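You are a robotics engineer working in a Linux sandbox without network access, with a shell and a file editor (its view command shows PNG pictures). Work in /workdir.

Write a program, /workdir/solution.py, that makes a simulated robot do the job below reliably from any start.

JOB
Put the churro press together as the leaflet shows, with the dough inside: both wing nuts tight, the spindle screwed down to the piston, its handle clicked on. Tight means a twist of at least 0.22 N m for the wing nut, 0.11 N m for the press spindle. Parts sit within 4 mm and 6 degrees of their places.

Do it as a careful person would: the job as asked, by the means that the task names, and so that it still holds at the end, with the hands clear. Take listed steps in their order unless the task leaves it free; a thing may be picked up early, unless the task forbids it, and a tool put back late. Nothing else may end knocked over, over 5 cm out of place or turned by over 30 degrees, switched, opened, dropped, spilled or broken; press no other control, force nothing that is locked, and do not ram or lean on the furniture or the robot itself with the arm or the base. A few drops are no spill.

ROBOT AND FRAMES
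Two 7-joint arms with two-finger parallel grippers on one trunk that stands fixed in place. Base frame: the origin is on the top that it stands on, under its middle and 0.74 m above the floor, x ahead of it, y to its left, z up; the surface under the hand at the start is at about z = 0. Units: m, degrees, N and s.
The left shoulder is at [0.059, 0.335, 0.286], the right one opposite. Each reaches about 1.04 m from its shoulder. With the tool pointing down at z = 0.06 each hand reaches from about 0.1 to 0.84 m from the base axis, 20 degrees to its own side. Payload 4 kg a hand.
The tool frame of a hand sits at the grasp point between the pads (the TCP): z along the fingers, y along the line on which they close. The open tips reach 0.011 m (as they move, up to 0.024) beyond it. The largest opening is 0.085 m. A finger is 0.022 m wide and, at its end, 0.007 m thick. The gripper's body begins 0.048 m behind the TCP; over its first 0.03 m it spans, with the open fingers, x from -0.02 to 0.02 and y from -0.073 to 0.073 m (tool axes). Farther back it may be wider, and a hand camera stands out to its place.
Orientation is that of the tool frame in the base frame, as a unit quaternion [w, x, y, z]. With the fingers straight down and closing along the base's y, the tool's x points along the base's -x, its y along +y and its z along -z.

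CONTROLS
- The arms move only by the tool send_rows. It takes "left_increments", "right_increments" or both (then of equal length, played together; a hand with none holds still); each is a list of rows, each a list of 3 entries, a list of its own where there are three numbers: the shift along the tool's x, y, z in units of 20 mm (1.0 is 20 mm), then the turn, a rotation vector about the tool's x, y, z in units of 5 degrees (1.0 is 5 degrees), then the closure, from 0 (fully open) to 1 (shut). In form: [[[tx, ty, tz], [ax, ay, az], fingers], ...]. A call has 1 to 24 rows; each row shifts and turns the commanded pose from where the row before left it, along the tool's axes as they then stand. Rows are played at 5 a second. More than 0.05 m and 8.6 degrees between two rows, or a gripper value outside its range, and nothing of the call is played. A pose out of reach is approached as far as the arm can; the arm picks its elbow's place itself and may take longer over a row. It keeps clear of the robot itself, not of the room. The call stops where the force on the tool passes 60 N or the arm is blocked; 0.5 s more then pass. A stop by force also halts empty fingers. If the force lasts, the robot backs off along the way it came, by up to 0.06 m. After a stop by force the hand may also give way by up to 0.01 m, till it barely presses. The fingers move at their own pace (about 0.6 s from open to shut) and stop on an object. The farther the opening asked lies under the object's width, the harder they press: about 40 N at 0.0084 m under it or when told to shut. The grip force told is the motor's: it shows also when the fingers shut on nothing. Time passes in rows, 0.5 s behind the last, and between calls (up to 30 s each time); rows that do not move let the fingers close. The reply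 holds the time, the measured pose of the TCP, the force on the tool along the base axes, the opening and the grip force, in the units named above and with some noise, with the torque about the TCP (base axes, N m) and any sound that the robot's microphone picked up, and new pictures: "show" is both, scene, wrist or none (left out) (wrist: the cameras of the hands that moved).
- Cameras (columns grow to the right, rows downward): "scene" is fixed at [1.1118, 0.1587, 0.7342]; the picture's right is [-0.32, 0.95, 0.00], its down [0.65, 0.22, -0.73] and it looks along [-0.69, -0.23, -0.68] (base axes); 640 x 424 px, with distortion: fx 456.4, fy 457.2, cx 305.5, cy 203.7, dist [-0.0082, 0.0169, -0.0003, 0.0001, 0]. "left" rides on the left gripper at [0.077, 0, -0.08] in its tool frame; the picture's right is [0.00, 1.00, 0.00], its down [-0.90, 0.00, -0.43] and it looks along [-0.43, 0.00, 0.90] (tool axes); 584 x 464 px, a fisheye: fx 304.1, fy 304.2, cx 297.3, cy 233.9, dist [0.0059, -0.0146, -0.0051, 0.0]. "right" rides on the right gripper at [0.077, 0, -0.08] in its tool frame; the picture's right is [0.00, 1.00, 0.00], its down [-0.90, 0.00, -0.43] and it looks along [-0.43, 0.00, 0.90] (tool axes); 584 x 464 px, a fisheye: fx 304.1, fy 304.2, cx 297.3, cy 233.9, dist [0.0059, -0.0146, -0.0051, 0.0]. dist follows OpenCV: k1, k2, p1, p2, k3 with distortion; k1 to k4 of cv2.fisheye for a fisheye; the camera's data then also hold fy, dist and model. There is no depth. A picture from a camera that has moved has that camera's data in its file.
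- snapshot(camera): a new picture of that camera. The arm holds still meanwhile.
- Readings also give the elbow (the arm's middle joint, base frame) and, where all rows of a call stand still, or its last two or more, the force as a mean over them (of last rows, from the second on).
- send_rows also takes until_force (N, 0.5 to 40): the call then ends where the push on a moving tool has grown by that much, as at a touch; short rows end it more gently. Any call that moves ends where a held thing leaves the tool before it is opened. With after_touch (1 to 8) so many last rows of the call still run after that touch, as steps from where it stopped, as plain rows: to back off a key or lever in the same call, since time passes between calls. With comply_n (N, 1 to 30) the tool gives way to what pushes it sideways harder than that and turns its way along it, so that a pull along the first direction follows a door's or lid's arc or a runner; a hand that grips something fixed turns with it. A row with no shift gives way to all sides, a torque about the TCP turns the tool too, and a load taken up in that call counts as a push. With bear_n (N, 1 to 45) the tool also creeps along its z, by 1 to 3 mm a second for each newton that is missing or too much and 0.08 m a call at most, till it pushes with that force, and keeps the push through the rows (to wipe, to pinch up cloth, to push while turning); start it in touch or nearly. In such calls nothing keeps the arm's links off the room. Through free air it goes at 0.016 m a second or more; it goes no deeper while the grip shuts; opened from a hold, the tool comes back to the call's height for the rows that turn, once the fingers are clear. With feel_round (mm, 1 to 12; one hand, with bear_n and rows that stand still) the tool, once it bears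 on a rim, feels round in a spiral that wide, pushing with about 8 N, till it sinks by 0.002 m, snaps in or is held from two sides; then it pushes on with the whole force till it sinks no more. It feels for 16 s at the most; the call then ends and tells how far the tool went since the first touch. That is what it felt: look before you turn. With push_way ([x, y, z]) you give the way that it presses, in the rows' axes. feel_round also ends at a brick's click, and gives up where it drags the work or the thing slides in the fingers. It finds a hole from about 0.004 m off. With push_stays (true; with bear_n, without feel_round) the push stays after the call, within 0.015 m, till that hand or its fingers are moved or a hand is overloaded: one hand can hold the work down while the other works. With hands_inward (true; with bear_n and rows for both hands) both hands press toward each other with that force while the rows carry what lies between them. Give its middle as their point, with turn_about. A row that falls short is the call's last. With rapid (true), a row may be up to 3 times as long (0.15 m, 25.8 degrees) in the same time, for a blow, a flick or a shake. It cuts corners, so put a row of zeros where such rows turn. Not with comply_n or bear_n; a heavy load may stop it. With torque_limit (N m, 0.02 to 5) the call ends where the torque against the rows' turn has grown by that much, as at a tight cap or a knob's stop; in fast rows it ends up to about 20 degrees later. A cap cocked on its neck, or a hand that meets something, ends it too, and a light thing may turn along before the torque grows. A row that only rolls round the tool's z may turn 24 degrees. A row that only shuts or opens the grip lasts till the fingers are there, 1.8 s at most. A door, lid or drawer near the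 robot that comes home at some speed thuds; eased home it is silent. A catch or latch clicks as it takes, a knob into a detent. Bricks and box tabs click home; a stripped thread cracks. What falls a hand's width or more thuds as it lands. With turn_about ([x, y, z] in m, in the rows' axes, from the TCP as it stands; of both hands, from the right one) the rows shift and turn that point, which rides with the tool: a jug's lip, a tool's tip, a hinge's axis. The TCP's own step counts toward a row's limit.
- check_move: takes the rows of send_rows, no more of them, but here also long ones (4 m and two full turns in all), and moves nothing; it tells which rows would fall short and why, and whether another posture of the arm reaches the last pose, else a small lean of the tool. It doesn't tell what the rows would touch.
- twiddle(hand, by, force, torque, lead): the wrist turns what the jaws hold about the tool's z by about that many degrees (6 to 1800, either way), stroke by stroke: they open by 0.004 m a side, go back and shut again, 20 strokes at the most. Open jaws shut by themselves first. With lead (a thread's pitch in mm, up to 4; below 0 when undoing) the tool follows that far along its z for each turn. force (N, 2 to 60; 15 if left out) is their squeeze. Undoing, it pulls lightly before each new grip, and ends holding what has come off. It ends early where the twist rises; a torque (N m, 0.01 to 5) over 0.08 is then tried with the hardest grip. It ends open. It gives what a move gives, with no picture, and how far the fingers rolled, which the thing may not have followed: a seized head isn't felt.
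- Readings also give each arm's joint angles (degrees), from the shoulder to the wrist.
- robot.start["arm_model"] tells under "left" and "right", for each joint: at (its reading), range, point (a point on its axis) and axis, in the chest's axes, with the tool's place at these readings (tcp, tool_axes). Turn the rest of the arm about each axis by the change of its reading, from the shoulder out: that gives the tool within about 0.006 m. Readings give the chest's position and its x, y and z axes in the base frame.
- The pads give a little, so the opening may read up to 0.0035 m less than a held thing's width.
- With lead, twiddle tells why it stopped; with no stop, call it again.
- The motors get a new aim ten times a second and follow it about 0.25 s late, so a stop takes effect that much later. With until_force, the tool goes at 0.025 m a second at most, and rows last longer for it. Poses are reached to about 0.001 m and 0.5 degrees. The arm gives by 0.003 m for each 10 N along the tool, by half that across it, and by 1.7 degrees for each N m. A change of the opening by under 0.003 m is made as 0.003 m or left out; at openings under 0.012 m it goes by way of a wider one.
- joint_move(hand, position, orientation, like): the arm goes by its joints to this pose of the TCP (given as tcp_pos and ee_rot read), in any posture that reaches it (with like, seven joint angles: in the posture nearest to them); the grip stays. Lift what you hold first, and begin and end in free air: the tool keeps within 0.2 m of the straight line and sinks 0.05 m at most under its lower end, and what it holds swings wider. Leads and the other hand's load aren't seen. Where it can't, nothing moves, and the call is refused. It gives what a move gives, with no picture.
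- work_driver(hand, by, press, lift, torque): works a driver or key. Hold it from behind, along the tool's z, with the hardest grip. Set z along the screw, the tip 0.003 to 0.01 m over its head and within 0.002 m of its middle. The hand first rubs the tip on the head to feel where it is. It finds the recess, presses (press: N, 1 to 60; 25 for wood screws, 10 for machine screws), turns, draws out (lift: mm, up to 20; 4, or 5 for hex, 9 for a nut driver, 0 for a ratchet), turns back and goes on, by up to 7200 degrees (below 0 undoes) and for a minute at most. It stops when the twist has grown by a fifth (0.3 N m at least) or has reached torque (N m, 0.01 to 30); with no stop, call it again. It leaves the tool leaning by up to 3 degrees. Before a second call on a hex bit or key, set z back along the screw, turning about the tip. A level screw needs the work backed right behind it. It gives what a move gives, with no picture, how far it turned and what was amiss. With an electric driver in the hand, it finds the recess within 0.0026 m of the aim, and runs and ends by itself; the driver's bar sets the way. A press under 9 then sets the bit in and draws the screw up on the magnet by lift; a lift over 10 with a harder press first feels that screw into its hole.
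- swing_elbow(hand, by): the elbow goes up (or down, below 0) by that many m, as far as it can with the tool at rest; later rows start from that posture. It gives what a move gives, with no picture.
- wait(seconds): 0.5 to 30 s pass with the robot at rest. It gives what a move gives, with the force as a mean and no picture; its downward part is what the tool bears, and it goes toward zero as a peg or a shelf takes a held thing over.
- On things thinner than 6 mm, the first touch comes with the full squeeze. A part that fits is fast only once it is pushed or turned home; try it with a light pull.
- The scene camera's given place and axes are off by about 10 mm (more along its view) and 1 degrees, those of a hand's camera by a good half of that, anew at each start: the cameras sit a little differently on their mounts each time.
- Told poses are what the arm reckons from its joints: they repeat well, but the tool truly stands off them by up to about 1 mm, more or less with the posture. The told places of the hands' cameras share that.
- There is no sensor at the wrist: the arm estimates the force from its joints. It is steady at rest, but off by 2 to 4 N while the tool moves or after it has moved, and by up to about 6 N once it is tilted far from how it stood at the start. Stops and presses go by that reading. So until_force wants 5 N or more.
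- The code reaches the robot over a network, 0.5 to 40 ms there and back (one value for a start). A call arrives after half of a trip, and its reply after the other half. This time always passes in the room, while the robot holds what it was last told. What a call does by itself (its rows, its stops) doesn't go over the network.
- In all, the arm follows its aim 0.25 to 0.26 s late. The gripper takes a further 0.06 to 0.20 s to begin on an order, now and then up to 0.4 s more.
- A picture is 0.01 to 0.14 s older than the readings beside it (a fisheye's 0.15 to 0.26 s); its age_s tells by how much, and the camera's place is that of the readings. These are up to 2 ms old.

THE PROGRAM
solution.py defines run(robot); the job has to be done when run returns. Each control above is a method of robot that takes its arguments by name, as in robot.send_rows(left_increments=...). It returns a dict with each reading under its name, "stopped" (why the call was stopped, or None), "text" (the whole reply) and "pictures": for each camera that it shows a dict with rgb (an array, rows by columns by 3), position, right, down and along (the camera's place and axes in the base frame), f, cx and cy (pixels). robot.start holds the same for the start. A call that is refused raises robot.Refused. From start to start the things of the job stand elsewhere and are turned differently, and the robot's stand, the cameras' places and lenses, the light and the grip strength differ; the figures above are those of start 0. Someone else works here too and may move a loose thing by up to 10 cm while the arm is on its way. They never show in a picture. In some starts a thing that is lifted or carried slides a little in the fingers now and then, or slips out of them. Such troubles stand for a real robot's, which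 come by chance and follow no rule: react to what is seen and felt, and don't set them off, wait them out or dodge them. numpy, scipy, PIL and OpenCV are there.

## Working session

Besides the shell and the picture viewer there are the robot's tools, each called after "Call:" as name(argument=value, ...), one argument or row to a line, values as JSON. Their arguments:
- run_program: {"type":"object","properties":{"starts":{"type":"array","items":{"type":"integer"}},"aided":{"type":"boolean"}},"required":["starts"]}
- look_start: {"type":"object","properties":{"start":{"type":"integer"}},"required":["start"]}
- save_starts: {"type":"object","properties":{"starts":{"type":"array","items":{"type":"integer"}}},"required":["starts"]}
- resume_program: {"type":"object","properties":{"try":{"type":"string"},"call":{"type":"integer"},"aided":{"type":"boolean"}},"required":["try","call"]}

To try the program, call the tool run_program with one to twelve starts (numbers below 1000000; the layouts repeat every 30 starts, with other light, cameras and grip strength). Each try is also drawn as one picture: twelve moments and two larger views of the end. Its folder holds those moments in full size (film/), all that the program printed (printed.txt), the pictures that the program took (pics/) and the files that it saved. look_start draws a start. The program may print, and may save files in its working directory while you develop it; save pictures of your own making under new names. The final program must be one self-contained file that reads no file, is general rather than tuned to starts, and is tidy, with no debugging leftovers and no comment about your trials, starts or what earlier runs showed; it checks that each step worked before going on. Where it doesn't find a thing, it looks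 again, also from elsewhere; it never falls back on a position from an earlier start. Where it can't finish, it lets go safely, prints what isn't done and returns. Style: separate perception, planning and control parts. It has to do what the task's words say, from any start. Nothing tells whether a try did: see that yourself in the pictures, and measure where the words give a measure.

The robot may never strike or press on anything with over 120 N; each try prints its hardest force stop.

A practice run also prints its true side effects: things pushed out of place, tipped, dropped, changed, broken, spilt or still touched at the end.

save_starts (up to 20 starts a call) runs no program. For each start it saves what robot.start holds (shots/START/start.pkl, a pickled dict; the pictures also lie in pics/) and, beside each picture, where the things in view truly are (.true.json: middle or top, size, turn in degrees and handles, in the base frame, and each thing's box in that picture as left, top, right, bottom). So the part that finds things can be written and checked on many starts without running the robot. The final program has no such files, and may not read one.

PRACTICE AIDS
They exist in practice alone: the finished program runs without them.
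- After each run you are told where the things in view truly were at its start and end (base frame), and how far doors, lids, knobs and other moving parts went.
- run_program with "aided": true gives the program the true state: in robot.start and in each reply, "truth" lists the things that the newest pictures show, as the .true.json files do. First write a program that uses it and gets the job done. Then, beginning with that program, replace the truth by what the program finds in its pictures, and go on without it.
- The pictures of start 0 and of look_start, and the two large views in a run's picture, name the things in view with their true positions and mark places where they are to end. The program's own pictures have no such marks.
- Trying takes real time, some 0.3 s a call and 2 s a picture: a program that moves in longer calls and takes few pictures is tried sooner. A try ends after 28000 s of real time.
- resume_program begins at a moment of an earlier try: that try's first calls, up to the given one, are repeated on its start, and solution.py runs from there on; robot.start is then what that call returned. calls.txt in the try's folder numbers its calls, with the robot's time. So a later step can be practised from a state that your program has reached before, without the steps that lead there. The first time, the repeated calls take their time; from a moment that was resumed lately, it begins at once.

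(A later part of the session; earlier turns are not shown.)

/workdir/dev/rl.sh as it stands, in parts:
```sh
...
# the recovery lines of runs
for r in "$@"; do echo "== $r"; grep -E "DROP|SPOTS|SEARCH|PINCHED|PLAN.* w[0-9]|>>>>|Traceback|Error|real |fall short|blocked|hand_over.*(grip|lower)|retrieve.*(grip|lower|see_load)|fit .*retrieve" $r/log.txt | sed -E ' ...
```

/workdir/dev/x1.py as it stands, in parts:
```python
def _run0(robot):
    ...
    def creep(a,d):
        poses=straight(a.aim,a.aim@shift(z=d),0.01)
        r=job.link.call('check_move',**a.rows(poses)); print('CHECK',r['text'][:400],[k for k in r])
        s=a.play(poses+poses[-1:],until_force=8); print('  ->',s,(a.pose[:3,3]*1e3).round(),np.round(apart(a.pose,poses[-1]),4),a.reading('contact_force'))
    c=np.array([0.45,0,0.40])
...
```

Call:
run_program(
  starts=[90,92,93,95,98,101,105,108,110,112,116,119],
  aided=true,
)

```text
start 90: the program ran to its end; ended at 593 s after 351 calls; force stops 0; side effects: cp yoke was dropped, not set down; cp barrel was dropped, not set down; cp die was dropped, not set down; picture: runs/038_start90/film.png
truly, at the start (base frame, m): churro press stand middle [0.552, -0.056, 0.103], turned 131.0 degrees; star nozzle middle [0.375, -0.191, 0.014], turned 45.0 degrees; press barrel middle [0.187, -0.166, 0.048], turned 45.0 degrees; churro dough plug middle [0.293, -0.272, 0.027], turned 45.0 degrees; press piston middle [0.269, -0.085, 0.028], turned 45.0 degrees; press crossbar middle [0.629, 0.155, 0.011], turned 45.0 degrees; wing nut middle [0.665, 0.071, 0.014], turned 45.0 degrees; wing nut middle [0.735, 0.141, 0.014], turned 45.0 degrees; press spindle middle [0.633, 0.286, 0.04], turned 45.0 degrees; press handle middle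 [0.559, 0.205, 0.014], turned 45.0 degrees; leaflet middle [0.238, 0.209, 0.133], turned 46.0 degrees; churro press tray middle [0.64, 0.18, 0.013], turned 45.0 degrees; churro press tray middle [0.279, -0.18, 0.006], turned 45.0 degrees
truly, at the end (base frame, m): churro press stand middle [0.552, -0.056, 0.103], turned 131.0 degrees; press barrel middle [0.552, -0.057, 0.111], turned 61.0 degrees; press piston middle [0.553, -0.057, 0.152], turned 64.0 degrees; press crossbar middle [0.553, -0.056, 0.185], turned 131.0 degrees; wing nut middle [0.587, -0.098, 0.209], turned -50.0 degrees; wing nut middle [0.516, -0.014, 0.209], turned -4.0 degrees; press spindle middle [0.553, -0.056, 0.222], turned 11.0 degrees; press handle middle [0.553, -0.056, 0.257], turned 131.0 degrees
nozzle: it slipped out of the fingers
nozzle: done
barrel: it slipped out of the fingers
barrel: done
dough: done
piston: it slipped out of the fingers
piston: done
crossbar: it slipped out of the fingers
crossbar: done
first wing nut: done
second wing nut: done
spindle: done
handle: it slipped out of the fingers
handle: done

start 92: the program ran to its end; ended at 654 s after 380 calls; force stops 0; side effects: none; picture: runs/038_start92/film.png
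truly, at the start (base frame, m): churro press stand middle [0.472, -0.028, 0.103], turned 45.0 degrees; star nozzle middle [0.375, -0.191, 0.014], turned 45.0 degrees; press barrel middle [0.187, -0.166, 0.048], turned 45.0 degrees; churro dough plug middle [0.293, -0.272, 0.027], turned 45.0 degrees; press piston middle [0.269, -0.085, 0.028], turned 45.0 degrees; press crossbar middle [0.613, 0.155, 0.011], turned 44.0 degrees; wing nut middle [0.646, 0.07, 0.014], turned 44.0 degrees; wing nut middle [0.718, 0.139, 0.014], turned 44.0 degrees; press spindle middle [0.619, 0.286, 0.04], turned 44.0 degrees; press handle middle [0.543, 0.206, 0.014], turned 44.0 degrees; leaflet middle [0.223, 0.207, 0.133], turned 40.0 degrees; churro press tray middle [0.624, 0.18, 0.013], turned 44.0 degrees; churro press tray middle [0.279, -0.18, 0.006], turned 45.0 degrees
truly, at the end (base frame, m): churro press stand middle [0.472, -0.028, 0.103], turned 45.0 degrees; press barrel middle [0.472, -0.029, 0.111], turned 76.0 degrees; press piston middle [0.471, -0.028, 0.152], turned -85.0 degrees; press crossbar middle [0.472, -0.028, 0.185], turned 45.0 degrees; wing nut middle [0.511, 0.011, 0.209], turned -44.0 degrees; wing nut middle [0.434, -0.067, 0.209], turned 121.0 degrees; press spindle middle [0.472, -0.028, 0.222], turned 60.0 degrees; press handle middle [0.472, -0.028, 0.257], turned 46.0 degrees
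nozzle: it slipped out of the fingers
nozzle: done
barrel: done
dough: it slipped out of the fingers
dough: done
piston: it slipped out of the fingers
piston: done
crossbar: done
first wing nut: it slipped out of the fingers
first wing nut: done
second wing nut: it slipped out of the fingers
second wing nut: done
spindle: done
handle: done

start 93: the program ran to its end; ended at 1037 s after 517 calls; force stops 0; side effects: none; picture: runs/038_start93/film.png
truly, at the start (base frame, m): churro press stand middle [0.541, 0.035, 0.103], turned 96.0 degrees; star nozzle middle [0.6, -0.17, 0.014], turned 90.0 degrees; press barrel middle [0.45, -0.285, 0.048], turned 90.0 degrees; churro dough plug middle [0.6, -0.285, 0.027], turned 90.0 degrees; press piston middle [0.45, -0.17, 0.028], turned 90.0 degrees; press crossbar middle [0.54, 0.256, 0.011], turned 88.0 degrees; wing nut middle [0.624, 0.219, 0.014], turned 88.0 degrees; wing nut middle [0.627, 0.319, 0.014], turned 88.0 degrees; press spindle middle [0.453, 0.354, 0.04], turned 88.0 degrees; press handle middle [0.455, 0.243, 0.014], turned 88.0 degrees; churro press tray middle [0.531, 0.281, 0.013], turned 88.0 degrees; leaflet middle [0.226, -0.044, 0.133], turned 90.0 degrees; churro press tray middle [0.525, -0.23, 0.006], turned 90.0 degrees
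truly, at the end (base frame, m): churro press stand middle [0.542, 0.035, 0.103], turned 95.0 degrees; press barrel middle [0.542, 0.035, 0.111], turned 111.0 degrees; press piston middle [0.542, 0.034, 0.152], turned 66.0 degrees; press crossbar middle [0.541, 0.035, 0.185], turned -85.0 degrees; wing nut middle [0.547, -0.02, 0.209], turned 111.0 degrees; wing nut middle [0.536, 0.09, 0.209], turned 172.0 degrees; press spindle middle [0.541, 0.035, 0.222], turned 138.0 degrees; press handle middle [0.541, 0.035, 0.257], turned -85.0 degrees; salad spinner lid middle [0.355, 0.805, 0.255], turned to -0.0 degrees (shut 0.0, open 105.0); salad spinner crank middle [0.35, 0.859, 0.306], turned to -0.0 degrees (shut 0.0, open 360.0); small glass middle [0.12, 0.75, 0.17], turned 90.0 degrees; salad spinner basket middle [0.35, 0.805, 0.169], turned to -0.0 degrees (shut 0.0, open 360.0); salad spinner middle [0.341, 0.805, 0.187], turned 90.0 degrees; measuring jug middle [0.134, 0.836, 0.195], turned 110.0 degrees
truly, parts that move: salad spinner lid turns from 0 (shut) to 105 (open) degrees: -0 at the start, -0 to -0 on the way, -0 at the end; salad spinner basket turns from 0 (shut) to 360 (open) degrees: -0 at the start, -0 to -0 on the way, -0 at the end; salad spinner crank turns from 0 (shut) to 360 (open) degrees: -0 at the start, -0 to -0 on the way, -0 at the end
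nozzle: it slipped out of the fingers
nozzle: done
barrel: done
dough: it slipped out of the fingers
dough: done
piston: done
crossbar: it slipped out of the fingers
crossbar: neither hand gets at it
crossbar: done
first wing nut: done
second wing nut: done
spindle: it slipped out of the fingers
spindle: done
handle: it slipped out of the fingers
handle: done

start 95: the program ran to its end; ended at 855 s after 387 calls; force stops 0; side effects: none; picture: runs/038_start95/film.png
truly, at the start (base frame, m): churro press stand middle [0.46, 0.0, 0.103], turned 45.0 degrees; star nozzle middle [0.375, -0.191, 0.014], turned 45.0 degrees; press barrel middle [0.187, -0.166, 0.048], turned 45.0 degrees; churro dough plug middle [0.293, -0.272, 0.027], turned 45.0 degrees; press piston middle [0.269, -0.085, 0.028], turned 45.0 degrees; press crossbar middle [0.63, 0.17, 0.011], turned 39.0 degrees; wing nut middle [0.655, 0.081, 0.014], turned 39.0 degrees; wing nut middle [0.734, 0.144, 0.014], turned 39.0 degrees; press spindle middle [0.648, 0.299, 0.04], turned 39.0 degrees; press handle middle [0.565, 0.227, 0.014], turned 39.0 degrees; leaflet middle [0.254, 0.25, 0.133], turned 51.0 degrees; churro press tray middle [0.279, -0.18, 0.006], turned 45.0 degrees; churro press tray middle [0.643, 0.193, 0.013], turned 39.0 degrees
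truly, at the end (base frame, m): churro press stand middle [0.46, 0.0, 0.103], turned 45.0 degrees; press barrel middle [0.459, 0.0, 0.111], turned 71.0 degrees; press piston middle [0.46, 0.001, 0.152], turned 75.0 degrees; press crossbar middle [0.46, -0.001, 0.185], turned -135.0 degrees; wing nut middle [0.564, 0.033, 0.008], turned 126.0 degrees; wing nut middle [0.731, 0.122, 0.014], turned 39.0 degrees; press spindle middle [0.643, 0.28, 0.04], turned 39.0 degrees; press handle middle [0.561, 0.203, 0.014], turned 39.0 degrees; leaflet middle [0.254, 0.25, 0.133], turned 51.0 degrees
nozzle: done
barrel: it slipped out of the fingers
barrel: done
dough: done
piston: it slipped out of the fingers
piston: done
crossbar: it slipped out of the fingers
crossbar: done
first wing nut: it slipped out of the fingers
first wing nut: the fingers closed to 0.0 mm
first wing nut: the fingers met something on their way in
first wing nut: the fingers closed to 0.0 mm
first wing nut: the fingers closed to 0.0 mm
first wing nut: the fingers closed to 0.0 mm
first wing nut: the fingers met something on their way in
Giving up: the first wing nut could not be fitted. Not done: first wing nut, second wing nut, spindle, handle

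start 98: the program ran to its end; ended at 797 s after 404 calls; force stops 0; side effects: none; picture: runs/038_start98/film.png
truly, at the start (base frame, m): churro press stand middle [0.464, 0.072, 0.103], turned 55.0 degrees; star nozzle middle [0.615, -0.05, 0.014], turned 135.0 degrees; press barrel middle [0.59, -0.237, 0.048], turned 135.0 degrees; churro dough plug middle [0.696, -0.131, 0.027], turned 135.0 degrees; press piston middle [0.509, -0.156, 0.028], turned 135.0 degrees; press crossbar middle [0.294, 0.234, 0.011], turned 133.0 degrees; wing nut middle [0.38, 0.265, 0.014], turned 133.0 degrees; wing nut middle [0.312, 0.339, 0.014], turned 133.0 degrees; press spindle middle [0.163, 0.243, 0.04], turned 133.0 degrees; press handle middle [0.241, 0.165, 0.014], turned 133.0 degrees; leaflet middle [0.278, -0.256, 0.133], turned 138.0 degrees; churro press tray middle [0.605, -0.145, 0.006], turned 135.0 degrees; churro press tray middle [0.269, 0.245, 0.013], turned 133.0 degrees
truly, at the end (base frame, m): churro press stand middle [0.464, 0.072, 0.103], turned 55.0 degrees; press barrel middle [0.465, 0.072, 0.111], turned 109.0 degrees; press piston middle [0.465, 0.073, 0.152], turned 144.0 degrees; press crossbar middle [0.464, 0.073, 0.185], turned 54.0 degrees; wing nut middle [0.496, 0.117, 0.209], turned -168.0 degrees; wing nut middle [0.432, 0.027, 0.209], turned 58.0 degrees; press spindle middle [0.464, 0.073, 0.222], turned 171.0 degrees; press handle middle [0.465, 0.074, 0.257], turned -125.0 degrees; leaflet middle [0.278, -0.256, 0.133], turned 138.0 degrees
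truly, parts that move: burger press plunger slides from 0 (shut) to 85 (open) mm: -0 at the start, -0 to -0 on the way, -0 at the end
nozzle: it slipped out of the fingers
nozzle: done
barrel: it slipped out of the fingers
barrel: done
dough: it slipped out of the fingers
dough: done
piston: done
crossbar: done
first wing nut: it slipped out of the fingers
first wing nut: done
second wing nut: done
spindle: done
handle: it slipped out of the fingers
handle: done

start 101: the program ran to its end; ended at 984 s after 462 calls; force stops 0; side effects: none; picture: runs/038_start101/film.png
truly, at the start (base frame, m): churro press stand middle [0.501, -0.038, 0.103], turned -31.0 degrees; star nozzle middle [0.375, -0.191, 0.014], turned 45.0 degrees; press barrel middle [0.187, -0.166, 0.048], turned 45.0 degrees; churro dough plug middle [0.293, -0.272, 0.027], turned 45.0 degrees; press piston middle [0.269, -0.085, 0.028], turned 45.0 degrees; press crossbar middle [0.629, 0.156, 0.011], turned 45.0 degrees; wing nut middle [0.665, 0.071, 0.014], turned 45.0 degrees; wing nut middle [0.735, 0.141, 0.014], turned 45.0 degrees; press spindle middle [0.633, 0.286, 0.04], turned 45.0 degrees; press handle middle [0.559, 0.205, 0.014], turned 45.0 degrees; leaflet middle [0.227, 0.208, 0.133], turned 46.0 degrees; churro press tray middle [0.279, -0.18, 0.006], turned 45.0 degrees; churro press tray middle [0.64, 0.18, 0.013], turned 45.0 degrees
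truly, at the end (base frame, m): churro press stand middle [0.501, -0.038, 0.103], turned -31.0 degrees; press barrel middle [0.501, -0.039, 0.111], turned 74.0 degrees; press piston middle [0.501, -0.039, 0.152], turned 44.0 degrees; press crossbar middle [0.501, -0.038, 0.185], turned 149.0 degrees; wing nut middle [0.548, -0.066, 0.209], turned 105.0 degrees; wing nut middle [0.556, 0.027, 0.013], turned -121.0 degrees; press spindle middle [0.633, 0.287, 0.04], turned 45.0 degrees; press handle middle [0.559, 0.205, 0.014], turned 45.0 degrees
nozzle: done
barrel: done
dough: it slipped out of the fingers
dough: done
piston: done
crossbar: it slipped out of the fingers
crossbar: done
first wing nut: done
second wing nut: it is not where it was
second wing nut: it slipped out of the fingers
second wing nut: it did not stay upright
second wing nut: neither hand gets at it
second wing nut: neither hand gets at it
second wing nut: neither hand gets at it
second wing nut: neither hand gets at it
Giving up: the second wing nut could not be fitted. Not done: second wing nut, spindle, handle

start 105: the program ran to its end; ended at 783 s after 369 calls; force stops 0; side effects: none; picture: runs/038_start105/film.png
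truly, at the start (base frame, m): churro press stand middle [0.555, 0.02, 0.103], turned 90.0 degrees; star nozzle middle [0.6, -0.17, 0.014], turned 90.0 degrees; press barrel middle [0.45, -0.285, 0.048], turned 90.0 degrees; churro dough plug middle [0.6, -0.285, 0.027], turned 90.0 degrees; press piston middle [0.45, -0.17, 0.028], turned 90.0 degrees; press crossbar middle [0.547, 0.246, 0.011], turned 92.0 degrees; wing nut middle [0.633, 0.214, 0.014], turned 92.0 degrees; wing nut middle [0.63, 0.314, 0.014], turned 92.0 degrees; press spindle middle [0.454, 0.339, 0.04], turned 92.0 degrees; press handle middle [0.462, 0.229, 0.014], turned 92.0 degrees; churro press tray middle [0.536, 0.271, 0.013], turned 92.0 degrees; leaflet middle [0.217, -0.038, 0.133], turned 92.0 degrees; churro press tray middle [0.525, -0.23, 0.006], turned 90.0 degrees
truly, at the end (base frame, m): churro press stand middle [0.555, 0.02, 0.103], turned 90.0 degrees; press barrel middle [0.556, 0.02, 0.111], turned 74.0 degrees; press piston middle [0.555, 0.021, 0.152], turned 63.0 degrees; press crossbar middle [0.556, 0.019, 0.185], turned 90.0 degrees; wing nut middle [0.638, 0.182, 0.014], turned -85.0 degrees; wing nut middle [0.621, 0.336, 0.014], turned 96.0 degrees; press spindle middle [0.445, 0.35, 0.04], turned 94.0 degrees; press handle middle [0.458, 0.242, 0.014], turned 95.0 degrees; salad spinner lid middle [0.355, 0.805, 0.255], turned to -0.0 degrees (shut 0.0, open 105.0); salad spinner crank middle [0.35, 0.859, 0.306], turned to -0.0 degrees (shut 0.0, open 360.0); small glass middle [0.12, 0.75, 0.17], turned 90.0 degrees; salad spinner basket middle [0.35, 0.805, 0.169], turned to -0.0 degrees (shut 0.0, open 360.0); salad spinner middle [0.341, 0.805,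 0.187], turned 90.0 degrees
truly, parts that move: salad spinner basket turns from 0 (shut) to 360 (open) degrees: -0 at the start, -0 to -0 on the way, -0 at the end; salad spinner lid turns from 0 (shut) to 105 (open) degrees: -0 at the start, -0 to -0 on the way, -0 at the end; salad spinner crank turns from 0 (shut) to 360 (open) degrees: -0 at the start, -0 to -0 on the way, -0 at the end
nozzle: done
barrel: it slipped out of the fingers
barrel: done
dough: done
piston: it slipped out of the fingers
piston: done
crossbar: done
first wing nut: it slipped out of the fingers
first wing nut: the fingers closed to 33.1 mm
first wing nut: the fingers closed to 40.0 mm
first wing nut: the fingers closed to 40.8 mm
first wing nut: the fingers closed to 40.8 mm
first wing nut: the fingers closed to 40.8 mm
first wing nut: the fingers closed to 40.4 mm
Giving up: the first wing nut could not be fitted. Not done: first wing nut, second wing nut, spindle, handle

start 108: the program ran to its end; ended at 1042 s after 611 calls; force stops 0; side effects: none; picture: runs/038_start108/film.png
truly, at the start (base frame, m): churro press stand middle [0.452, 0.077, 0.103], turned 132.0 degrees; star nozzle middle [0.615, -0.05, 0.014], turned 135.0 degrees; press barrel middle [0.59, -0.237, 0.048], turned 135.0 degrees; churro dough plug middle [0.696, -0.131, 0.027], turned 135.0 degrees; press piston middle [0.509, -0.156, 0.028], turned 135.0 degrees; press crossbar middle [0.273, 0.22, 0.011], turned 133.0 degrees; wing nut middle [0.359, 0.252, 0.014], turned 133.0 degrees; wing nut middle [0.291, 0.325, 0.014], turned 133.0 degrees; press spindle middle [0.143, 0.228, 0.04], turned 133.0 degrees; press handle middle [0.221, 0.151, 0.014], turned 133.0 degrees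; leaflet middle [0.285, -0.257, 0.133], turned 138.0 degrees; churro press tray middle [0.605, -0.145, 0.006], turned 135.0 degrees; churro press tray middle [0.249, 0.231, 0.013], turned 133.0 degrees
truly, at the end (base frame, m): churro press stand middle [0.452, 0.077, 0.103], turned 132.0 degrees; press barrel middle [0.451, 0.077, 0.111], turned 147.0 degrees; press piston middle [0.451, 0.078, 0.152], turned 132.0 degrees; press crossbar middle [0.452, 0.077, 0.185], turned 132.0 degrees; wing nut middle [0.489, 0.036, 0.209], turned 131.0 degrees; wing nut middle [0.415, 0.118, 0.209], turned -92.0 degrees; press spindle middle [0.11, 0.05, 0.013], turned 158.0 degrees; press handle middle [0.221, 0.151, 0.014], turned 133.0 degrees; burger press plunger middle [-0.021, 0.643, 0.302], slid to -0.0 (shut 0.0, open 0.085); leaflet middle [0.285, -0.257, 0.133], turned 138.0 degrees
truly, parts that move: burger press plunger slides from 0 (shut) to 85 (open) mm: -0 at the start, -0 to -0 on the way, -0 at the end
nozzle: done
barrel: it slipped out of the fingers
barrel: done
dough: done
piston: it slipped out of the fingers
piston: done
crossbar: it slipped out of the fingers
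crossbar: done
first wing nut: done
second wing nut: done
spindle: it slipped out of the fingers
spindle: it is not where it was
spindle: it is not where it was
spindle: the fingers closed to 0.0 mm
spindle: it is not where it was
spindle: neither hand gets at it
spindle: the right hand fell short
Giving up: the spindle could not be fitted. Not done: spindle, handle

start 110: the program ran to its end; ended at 761 s after 434 calls; force stops 0; side effects: none; picture: runs/038_start110/film.png
truly, at the start (base frame, m): churro press stand middle [0.602, -0.081, 0.103], turned -82.0 degrees; star nozzle middle [0.6, -0.27, 0.014], turned 90.0 degrees; press barrel middle [0.45, -0.385, 0.048], turned 90.0 degrees; churro dough plug middle [0.6, -0.385, 0.027], turned 90.0 degrees; press piston middle [0.45, -0.27, 0.028], turned 90.0 degrees; press crossbar middle [0.563, 0.153, 0.011], turned 88.0 degrees; wing nut middle [0.647, 0.115, 0.014], turned 88.0 degrees; wing nut middle [0.65, 0.215, 0.014], turned 88.0 degrees; press spindle middle [0.476, 0.25, 0.04], turned 88.0 degrees; press handle middle [0.477, 0.14, 0.014], turned 88.0 degrees; churro press tray middle [0.525, -0.33, 0.006], turned 90.0 degrees; churro press tray middle [0.554, 0.178, 0.013], turned 88.0 degrees; leaflet middle [0.205, -0.036, 0.133], turned 86.0 degrees
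truly, at the end (base frame, m): churro press stand middle [0.602, -0.081, 0.103], turned -82.0 degrees; press barrel middle [0.603, -0.08, 0.111], turned 112.0 degrees; press piston middle [0.603, -0.08, 0.152], turned -22.0 degrees; press crossbar middle [0.601, -0.08, 0.185], turned 98.0 degrees; wing nut middle [0.595, -0.026, 0.209], turned 23.0 degrees; wing nut middle [0.61, -0.135, 0.209], turned -22.0 degrees; press spindle middle [0.601, -0.08, 0.222], turned -28.0 degrees; press handle middle [0.601, -0.079, 0.257], turned 98.0 degrees; salad spinner lid middle [0.355, 0.705, 0.255], turned to -0.0 degrees (shut 0.0, open 105.0); salad spinner crank middle [0.35, 0.759, 0.306], turned to -0.0 degrees (shut 0.0, open 360.0); salad spinner basket middle [0.35, 0.705, 0.169], turned to -0.0 degrees (shut 0.0, open 360.0); salad spinner middle [0.341, 0.705, 0.187], turned 90.0 degrees; measuring jug middle [0.133, 0.736, 0.195], turned 110.0 degrees; burger press plunger middle [0.64, 0.67, 0.302], slid to -0.0 (shut 0.0, open 0.085)
truly, parts that move: burger press plunger slides from 0 (shut) to 85 (open) mm: -0 at the start, -0 to -0 on the way, -0 at the end; salad spinner lid turns from 0 (shut) to 105 (open) degrees: -0 at the start, -0 to -0 on the way, -0 at the end; salad spinner basket turns from 0 (shut) to 360 (open) degrees: -0 at the start, -0 to -0 on the way, -0 at the end; salad spinner crank turns from 0 (shut) to 360 (open) degrees: -0 at the start, -0 to -0 on the way, -0 at the end
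nozzle: done
barrel: done
dough: done
piston: it slipped out of the fingers
piston: done
crossbar: it slipped out of the fingers
crossbar: done
first wing nut: done
second wing nut: it slipped out of the fingers
second wing nut: done
spindle: it slipped out of the fingers
spindle: done
handle: it slipped out of the fingers
handle: done

start 112: the program ran to its end; ended at 697 s after 399 calls; force stops 0; side effects: none; picture: runs/038_start112/film.png
truly, at the start (base frame, m): churro press stand middle [0.424, -0.035, 0.103], turned 45.0 degrees; star nozzle middle [0.339, -0.226, 0.014], turned 45.0 degrees; press barrel middle [0.152, -0.202, 0.048], turned 45.0 degrees; churro dough plug middle [0.258, -0.308, 0.027], turned 45.0 degrees; press piston middle [0.233, -0.12, 0.028], turned 45.0 degrees; press crossbar middle [0.588, 0.132, 0.011], turned 40.0 degrees; wing nut middle [0.615, 0.044, 0.014], turned 40.0 degrees; wing nut middle [0.692, 0.108, 0.014], turned 40.0 degrees; press spindle middle [0.603, 0.262, 0.04], turned 40.0 degrees; press handle middle [0.522, 0.188, 0.014], turned 40.0 degrees; leaflet middle [0.221, 0.216, 0.133], turned 52.0 degrees; churro press tray middle [0.6, 0.156, 0.013], turned 40.0 degrees; churro press tray middle [0.244, -0.216, 0.006], turned 45.0 degrees
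truly, at the end (base frame, m): churro press stand middle [0.424, -0.035, 0.103], turned 45.0 degrees; press barrel middle [0.425, -0.036, 0.111], turned -62.0 degrees; press piston middle [0.425, -0.035, 0.152], turned 163.0 degrees; press crossbar middle [0.424, -0.035, 0.185], turned 45.0 degrees; wing nut middle [0.463, 0.004, 0.209], turned -48.0 degrees; wing nut middle [0.385, -0.074, 0.209], turned -43.0 degrees; press spindle middle [0.424, -0.035, 0.222], turned 37.0 degrees; press handle middle [0.424, -0.035, 0.257], turned -135.0 degrees
nozzle: done
barrel: it slipped out of the fingers
barrel: done
dough: done
piston: it is not where it was
piston: it slipped out of the fingers
piston: done
crossbar: it slipped out of the fingers
crossbar: done
first wing nut: it slipped out of the fingers
first wing nut: done
second wing nut: it slipped out of the fingers
second wing nut: done
spindle: done
handle: done

start 116: the program ran to its end; ended at 1538 s after 672 calls; force stops 0; side effects: none; picture: runs/038_start116/film.png
truly, at the start (base frame, m): churro press stand middle [0.441, -0.034, 0.103], turned 47.0 degrees; star nozzle middle [0.339, -0.226, 0.014], turned 45.0 degrees; press barrel middle [0.152, -0.202, 0.048], turned 45.0 degrees; churro dough plug middle [0.258, -0.308, 0.027], turned 45.0 degrees; press piston middle [0.233, -0.12, 0.028], turned 45.0 degrees; press crossbar middle [0.594, 0.12, 0.011], turned 45.0 degrees; wing nut middle [0.629, 0.035, 0.014], turned 45.0 degrees; wing nut middle [0.7, 0.106, 0.014], turned 45.0 degrees; press spindle middle [0.598, 0.251, 0.04], turned 45.0 degrees; press handle middle [0.523, 0.17, 0.014], turned 45.0 degrees; churro press tray middle [0.605, 0.145,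 0.013], turned 45.0 degrees; leaflet middle [0.224, 0.19, 0.133], turned 45.0 degrees; churro press tray middle [0.244, -0.216, 0.006], turned 45.0 degrees
truly, at the end (base frame, m): churro press stand middle [0.441, -0.034, 0.103], turned 47.0 degrees; press barrel middle [0.442, -0.034, 0.111], turned -57.0 degrees; churro dough plug middle [0.441, -0.036, 0.106], turned 146.0 degrees; press piston middle [0.438, -0.045, 0.16], turned 131.0 degrees; press crossbar middle [0.594, 0.12, 0.011], turned 45.0 degrees; wing nut middle [0.629, 0.035, 0.014], turned 45.0 degrees; wing nut middle [0.7, 0.106, 0.014], turned 45.0 degrees; press spindle middle [0.598, 0.251, 0.04], turned 45.0 degrees; press handle middle [0.523, 0.17, 0.014], turned 45.0 degrees
nozzle: it slipped out of the fingers
nozzle: done
barrel: it slipped out of the fingers
barrel: done
dough: done
piston: it is not where it was
piston: it slipped out of the fingers
piston: it is nowhere to be seen
piston: it is not on a tray
piston: it is nowhere to be seen
piston: it is not on a tray
piston: it is nowhere to be seen
Giving up: the piston could not be fitted. Not done: piston, crossbar, first wing nut, second wing nut, spindle, handle

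start 119: the program ran to its end; ended at 839 s after 470 calls; force stops 0; side effects: cp spindle was dropped, not set down; cp die was dropped, not set down; picture: runs/038_start119/film.png
truly, at the start (base frame, m): churro press stand middle [0.525, 0.025, 0.103], turned 90.0 degrees; star nozzle middle [0.6, -0.17, 0.014], turned 90.0 degrees; press barrel middle [0.45, -0.285, 0.048], turned 90.0 degrees; churro dough plug middle [0.6, -0.285, 0.027], turned 90.0 degrees; press piston middle [0.45, -0.17, 0.028], turned 90.0 degrees; press crossbar middle [0.559, 0.254, 0.011], turned 85.0 degrees; wing nut middle [0.641, 0.212, 0.014], turned 85.0 degrees; wing nut middle [0.65, 0.311, 0.014], turned 85.0 degrees; press spindle middle [0.478, 0.357, 0.04], turned 85.0 degrees; press handle middle [0.473, 0.247, 0.014], turned 85.0 degrees; churro press tray middle [0.552, 0.28, 0.013], turned 85.0 degrees; churro press tray middle [0.525, -0.23, 0.006], turned 90.0 degrees; leaflet middle [0.205, -0.05, 0.133], turned 83.0 degrees
truly, at the end (base frame, m): churro press stand middle [0.525, 0.025, 0.103], turned 90.0 degrees; press barrel middle [0.525, 0.026, 0.111], turned 104.0 degrees; press piston middle [0.525, 0.025, 0.152], turned 119.0 degrees; press crossbar middle [0.525, 0.025, 0.185], turned -90.0 degrees; wing nut middle [0.525, -0.03, 0.209], turned 134.0 degrees; wing nut middle [0.525, 0.08, 0.209], turned 134.0 degrees; press spindle middle [0.525, 0.025, 0.222], turned -126.0 degrees; press handle middle [0.526, 0.025, 0.257], turned 90.0 degrees; salad spinner lid middle [0.355, 0.805, 0.255], turned to -0.0 degrees (shut 0.0, open 105.0); salad spinner crank middle [0.35, 0.859, 0.306], turned to -0.0 degrees (shut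 0.0, open 360.0); small glass middle [0.12, 0.75, 0.17], turned 90.0 degrees; salad spinner basket middle [0.35, 0.805, 0.169], turned to -0.0 degrees (shut 0.0, open 360.0); salad spinner middle [0.341, 0.805, 0.187], turned 90.0 degrees; measuring jug middle [0.133, 0.836, 0.195], turned 110.0 degrees
truly, parts that move: salad spinner lid turns from 0 (shut) to 105 (open) degrees: -0 at the start, -0 to -0 on the way, -0 at the end; salad spinner basket turns from 0 (shut) to 360 (open) degrees: -0 at the start, -0 to -0 on the way, -0 at the end; salad spinner crank turns from 0 (shut) to 360 (open) degrees: -0 at the start, -0 to -0 on the way, -0 at the end
nozzle: it slipped out of the fingers
nozzle: done
barrel: done
dough: it slipped out of the fingers
dough: done
piston: done
crossbar: it slipped out of the fingers
crossbar: done
first wing nut: done
second wing nut: done
spindle: it slipped out of the fingers
spindle: it is not seen in its place
spindle: done
handle: it slipped out of the fingers
handle: done
```

```bash
cd /workdir; for s in 95 101 105; do echo "== $s"; sed -n '/crossbar: done/,$p' runs/038_start$s/log.txt | grep -E "DROP|SEARCH|PLAN.* w[0-9]|>>>>|fit .*retrieve|pick_up.*|reach_in|stand_up" | grep -v "travel\|swing\|snapshot\|move.follow" | sed -E 's/^ +//; s/J7 .* F/F/; s/np.float64//g; s/reach_in.lower.play//; s/until_force=8//; s/stopped in row.*/STOP/' | cut -c1-140 | tail -n +3| head -24; done
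```

```text
== 95
>>>> first wing nut: it slipped out of the fingers
SEARCH 3 views 24 tiles at [459.  -2.  81.] -> nut q0.83 at [585.  15.   8.] tilt 88 TRUE tilt 90 err [-1.1 -2.1 -0.1] 417s
PLAN right cost 28.2 of 17 best 28.2 tilt 11 yaw 176 at [603.   4.  31.] w12.5 over False set (49, 20)
fit retrieve.pick_up nut q0.55 at[580.5, 10.8, 7.7] h127.7 tilt88.1 moved[-0.4, -0.2, 3.9] 
>>>> first wing nut: the fingers closed to 0.0 mm
SEARCH 3 views 4 tiles at [577.   9.   4.] -> nut q0.84 at [583.  19.   9.] tilt 94 TRUE tilt 90 err [-1.1 -1.7  0.7] 75s
PLAN left cost 34.9 of 29 best 32.2 tilt 30 yaw 173 at [606.  17.  34.] w12.5 over False set (51, 15)
fit retrieve.pick_up nut q0.62 at[574.2, 15.0, 8.6] h-59.5 tilt94.2 moved[-0.6, 0.6, 0.2] 
>>>> first wing nut: the fingers met something on their way in
SEARCH 3 views 4 tiles at [574.  15.   4.] -> nut q0.84 at [583.  19.   8.] tilt 94 TRUE tilt 90 err [-1.4 -1.7 -0.3] 42s
PLAN right cost 35.6 of 24 best 32.6 tilt 17 yaw -15 at [601.   5.  29.] w12.5 over False set (49, 20)
fit retrieve.pick_up nut q0.74 at[575.9, 17.2, 6.8] h120.5 tilt94.4 moved[1.8, -0.8, 3.0] 
>>>> first wing nut: the fingers closed to 0.0 mm
SEARCH 3 views 4 tiles at [574.  15.   4.] -> nut q0.85 at [572.  24.   7.] tilt 95 TRUE tilt 90 err [-1.4 -2.5 -0.9] 46s
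PLAN left cost 46.2 of 11 best 41.3 tilt 3 yaw 180 at [589.  15.  36.] w12.5 over False set (55, 25)
fit retrieve.pick_up nut q0.73 at[564.3, 17.7, 9.3] h-51.3 tilt94.5 moved[1.0, -1.2, 0.4] 
>>>> first wing nut: the fingers closed to 0.0 mm
SEARCH 3 views 4 tiles at [564.  18.   4.] -> nut q0.83 at [566.  30.   8.] tilt 83 TRUE tilt 90 err [-0.7 -1.7  0.4] 38s
PLAN right cost 40.6 of 12 best 40.6 tilt 11 yaw 172 at [585.  20.  37.] w12.5 over False set (51, 15)
fit retrieve.pick_up nut q0.64 at[557.7, 26.8, 5.9] h119.7 tilt83.1 moved[2.1, -0.6, 0.5] 
>>>> first wing nut: the fingers closed to 0.0 mm
SEARCH 3 views 4 tiles at [558.  25.   4.] -> nut q0.83 at [563.  31.   7.] tilt 94 TRUE tilt 90 err [-1.5 -2.2 -0.5] 49s
PLAN left cost 48.7 of 1 best 48.7 tilt 24 yaw 179 at [579.  32.  34.] w12.5 over False set (55, 25)
fit retrieve.pick_up nut q0.75 at[554.2, 25.2, 7.4] h-53.4 tilt93.6 moved[-0.4, 0.6, -0.2] 
== 101
>>>> second wing nut: it is not where it was
DROP at [510.  31. 270.]
>>>> second wing nut: it slipped out of the fingers
SEARCH 3 views 27 tiles at [500. -37.  96.] -> nut q0.89 at [552.  23.  10.] tilt 77 TRUE tilt 72 err [-0.4  0.5 -1.1] 376s
PLAN left cost 49.0 of 1 best 49.0 tilt 16 yaw -141 at [541.  25.  42.] w12.5 over False set (55, 25)
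fit retrieve.pick_up nut q0.68 at[551.7, 30.4, 4.9] h157.9 tilt76.7 moved[-0.4, 3.6, 1.2] 
SEARCH 3 views 4 tiles at [554.  32.   4.] -> nut q0.83 at [554.  25.   8.] tilt 2 TRUE tilt 0 err [-0.9  0.2 -1.9] 39s
PLAN left cost 53.2 of 4 best 53.2 tilt 31 yaw -123 at [560.  34.  28.] w38 over False set (20, 10)
fit retrieve.pick_up nut q0.84 at[551.9, 22.4, -2.2] h-33.2 tilt1.7 moved[-0.1, -3.3, -0.5] 
>>>> second wing nut: it did not stay upright
SEARCH 3 views 4 tiles at [554.  25.   4.] -> nut q0.88 at [555.  28.   8.] tilt 2 TRUE tilt 0 err [-0.5  0.6 -1.7] 56s
PLAN left cost 26.9 of 11 best 26.9 tilt 33 yaw -130 at [535.  46.  32.] w12.5 over False set (24, 10)
fit retrieve.pick_up nut q0.85 at[554.1, 26.6, -0.6] h138.5 tilt2.4 moved[-0.5, 0.7, 0.9] 
SEARCH 3 views 4 tiles at [554.  27.   4.] -> nut q0.89 at [555.  27.  11.] tilt 26 TRUE tilt 29 err [-0.9  0.3 -2.1] 40s
>>>> second wing nut: neither hand gets at it
SEARCH 3 views 4 tiles at [553.  24.   4.] -> nut q0.87 at [555.  27.  13.] tilt 28 TRUE tilt 29 err [-0.8  0.3  0.4] 47s
>>>> second wing nut: neither hand gets at it
SEARCH 3 views 4 tiles at [553.  23.   4.] -> nut q0.87 at [555.  27.  11.] tilt 18 TRUE tilt 29 err [-0.8  0.2 -1.9] 42s
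>>>> second wing nut: neither hand gets at it
SEARCH 3 views 4 tiles at [554.  24.   4.] -> nut q0.84 at [556.  27.  12.] tilt 20 TRUE tilt 29 err [-0.2 -0.3 -1.4] 39s
>>>> second wing nut: neither hand gets at it
>>>> Giving up: the second wing nut could not be fitted. Not done: second wing nut, spindle, handle
== 105
>>>> first wing nut: it slipped out of the fingers
SEARCH 3 views 4 tiles at [632. 214.   4.] -> nut q0.89 at [636. 171.  14.] tilt 179 TRUE tilt 180 err [-0.1  1.  -0.3] 63s
PLAN left cost 34.0 of 4 best 34.0 tilt 1 yaw -176 at [636. 171.  30.] w38 over 180 set False
fit retrieve.pick_up nut q0.88 at[635.5, 170.9, 22.1] h94.4 tilt179.0 moved[-0.0, -0.6, 1.4] 
>>>> first wing nut: the fingers closed to 33.1 mm
SEARCH 3 views 4 tiles at [636. 171.   4.] -> nut q0.92 at [639. 169.  13.] tilt 180 TRUE tilt 180 err [-0.3  1.  -0.7] 65s
PLAN left cost 34.0 of 4 best 34.0 tilt 0 yaw -176 at [639. 169.  30.] w38 over 180 set False
fit retrieve.pick_up nut q0.82 at[638.2, 169.4, 22.7] h-86.1 tilt179.8 moved[-0.5, 0.5, 0.5] 
>>>> first wing nut: the fingers closed to 40.0 mm
SEARCH 3 views 4 tiles at [639. 169.   4.] -> nut q0.91 at [639. 172.  13.] tilt 180 TRUE tilt 180 err [ 0.   0.8 -1.2] 167s
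PLAN left cost 34.0 of 4 best 34.0 tilt 0 yaw -176 at [639. 172.  30.] w38 over 180 set False
fit retrieve.pick_up nut q0.82 at[638.5, 172.4, 22.6] h94.2 tilt179.7 moved[0.6, -0.5, 0.1] 
>>>> first wing nut: the fingers closed to 40.8 mm
SEARCH 3 views 4 tiles at [639. 172.   4.] -> nut q0.89 at [639. 175.  13.] tilt 179 TRUE tilt 180 err [-0.2  1.2 -0.7] 49s
PLAN left cost 34.0 of 4 best 34.0 tilt 1 yaw -176 at [639. 175.  30.] w38 over 180 set False
fit retrieve.pick_up nut q0.81 at[638.0, 175.2, 22.3] h93.7 tilt178.8 moved[0.1, -0.9, 0.9] 
>>>> first wing nut: the fingers closed to 40.8 mm
SEARCH 3 views 4 tiles at [639. 175.   4.] -> nut q0.91 at [638. 177.  13.] tilt 179 TRUE tilt 180 err [-0.6  0.4 -0.8] 47s
PLAN left cost 34.0 of 4 best 34.0 tilt 1 yaw -176 at [639. 177.  30.] w38 over 180 set False
fit retrieve.pick_up nut q0.86 at[637.8, 177.7, 22.2] h93.9 tilt179.1 moved[0.3, -0.8, 0.9] 
>>>> first wing nut: the fingers closed to 40.8 mm
SEARCH 3 views 4 tiles at [639. 177.   4.] -> nut q0.91 at [638. 180.  14.] tilt 179 TRUE tilt 180 err [0.1 1.3 0.1] 34s
PLAN left cost 34.0 of 4 best 34.0 tilt 1 yaw -176 at [638. 180.  31.] w38 over 180 set False
fit retrieve.pick_up nut q0.83 at[638.0, 180.5, 23.1] h93.7 tilt179.5 moved[0.3, -0.2, 0.9] 
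```

```bash
cd /workdir; ls; cat mk.sh; wc -l src/*; ls runs | tail -30
```

```text
__pycache__
dev
mk.sh
pics
runs
shots
solution.py
src
src_022
src_028
src_031
src_033
src_034
src_035
start0
tab.py
#!/bin/sh
cd /workdir; cat src/[1-9]_*.py > solution.py
if [ "$1" != final ]; then cat dev/hook.py >> solution.py; for m in "$@"; do cat dev/$m.py >> solution.py; done; fi
python -m py_compile solution.py && wc -l solution.py
  439 src/1_models.py
  579 src/2_perception.py
  314 src/3_planning.py
  175 src/4_control.py
  619 src/5_job.py
 2126 total
034_start68
034_start69
034_start70
034_start71
035_start72
035_start73
035_start74
035_start75
035_start76
035_start77
035_start78
035_start79
035_start80
035_start81
035_start82
035_start83
036_start77
037_start77
038_start101
038_start105
038_start108
038_start110
038_start112
038_start116
038_start119
038_start90
038_start92
038_start93
038_start95
038_start98
```

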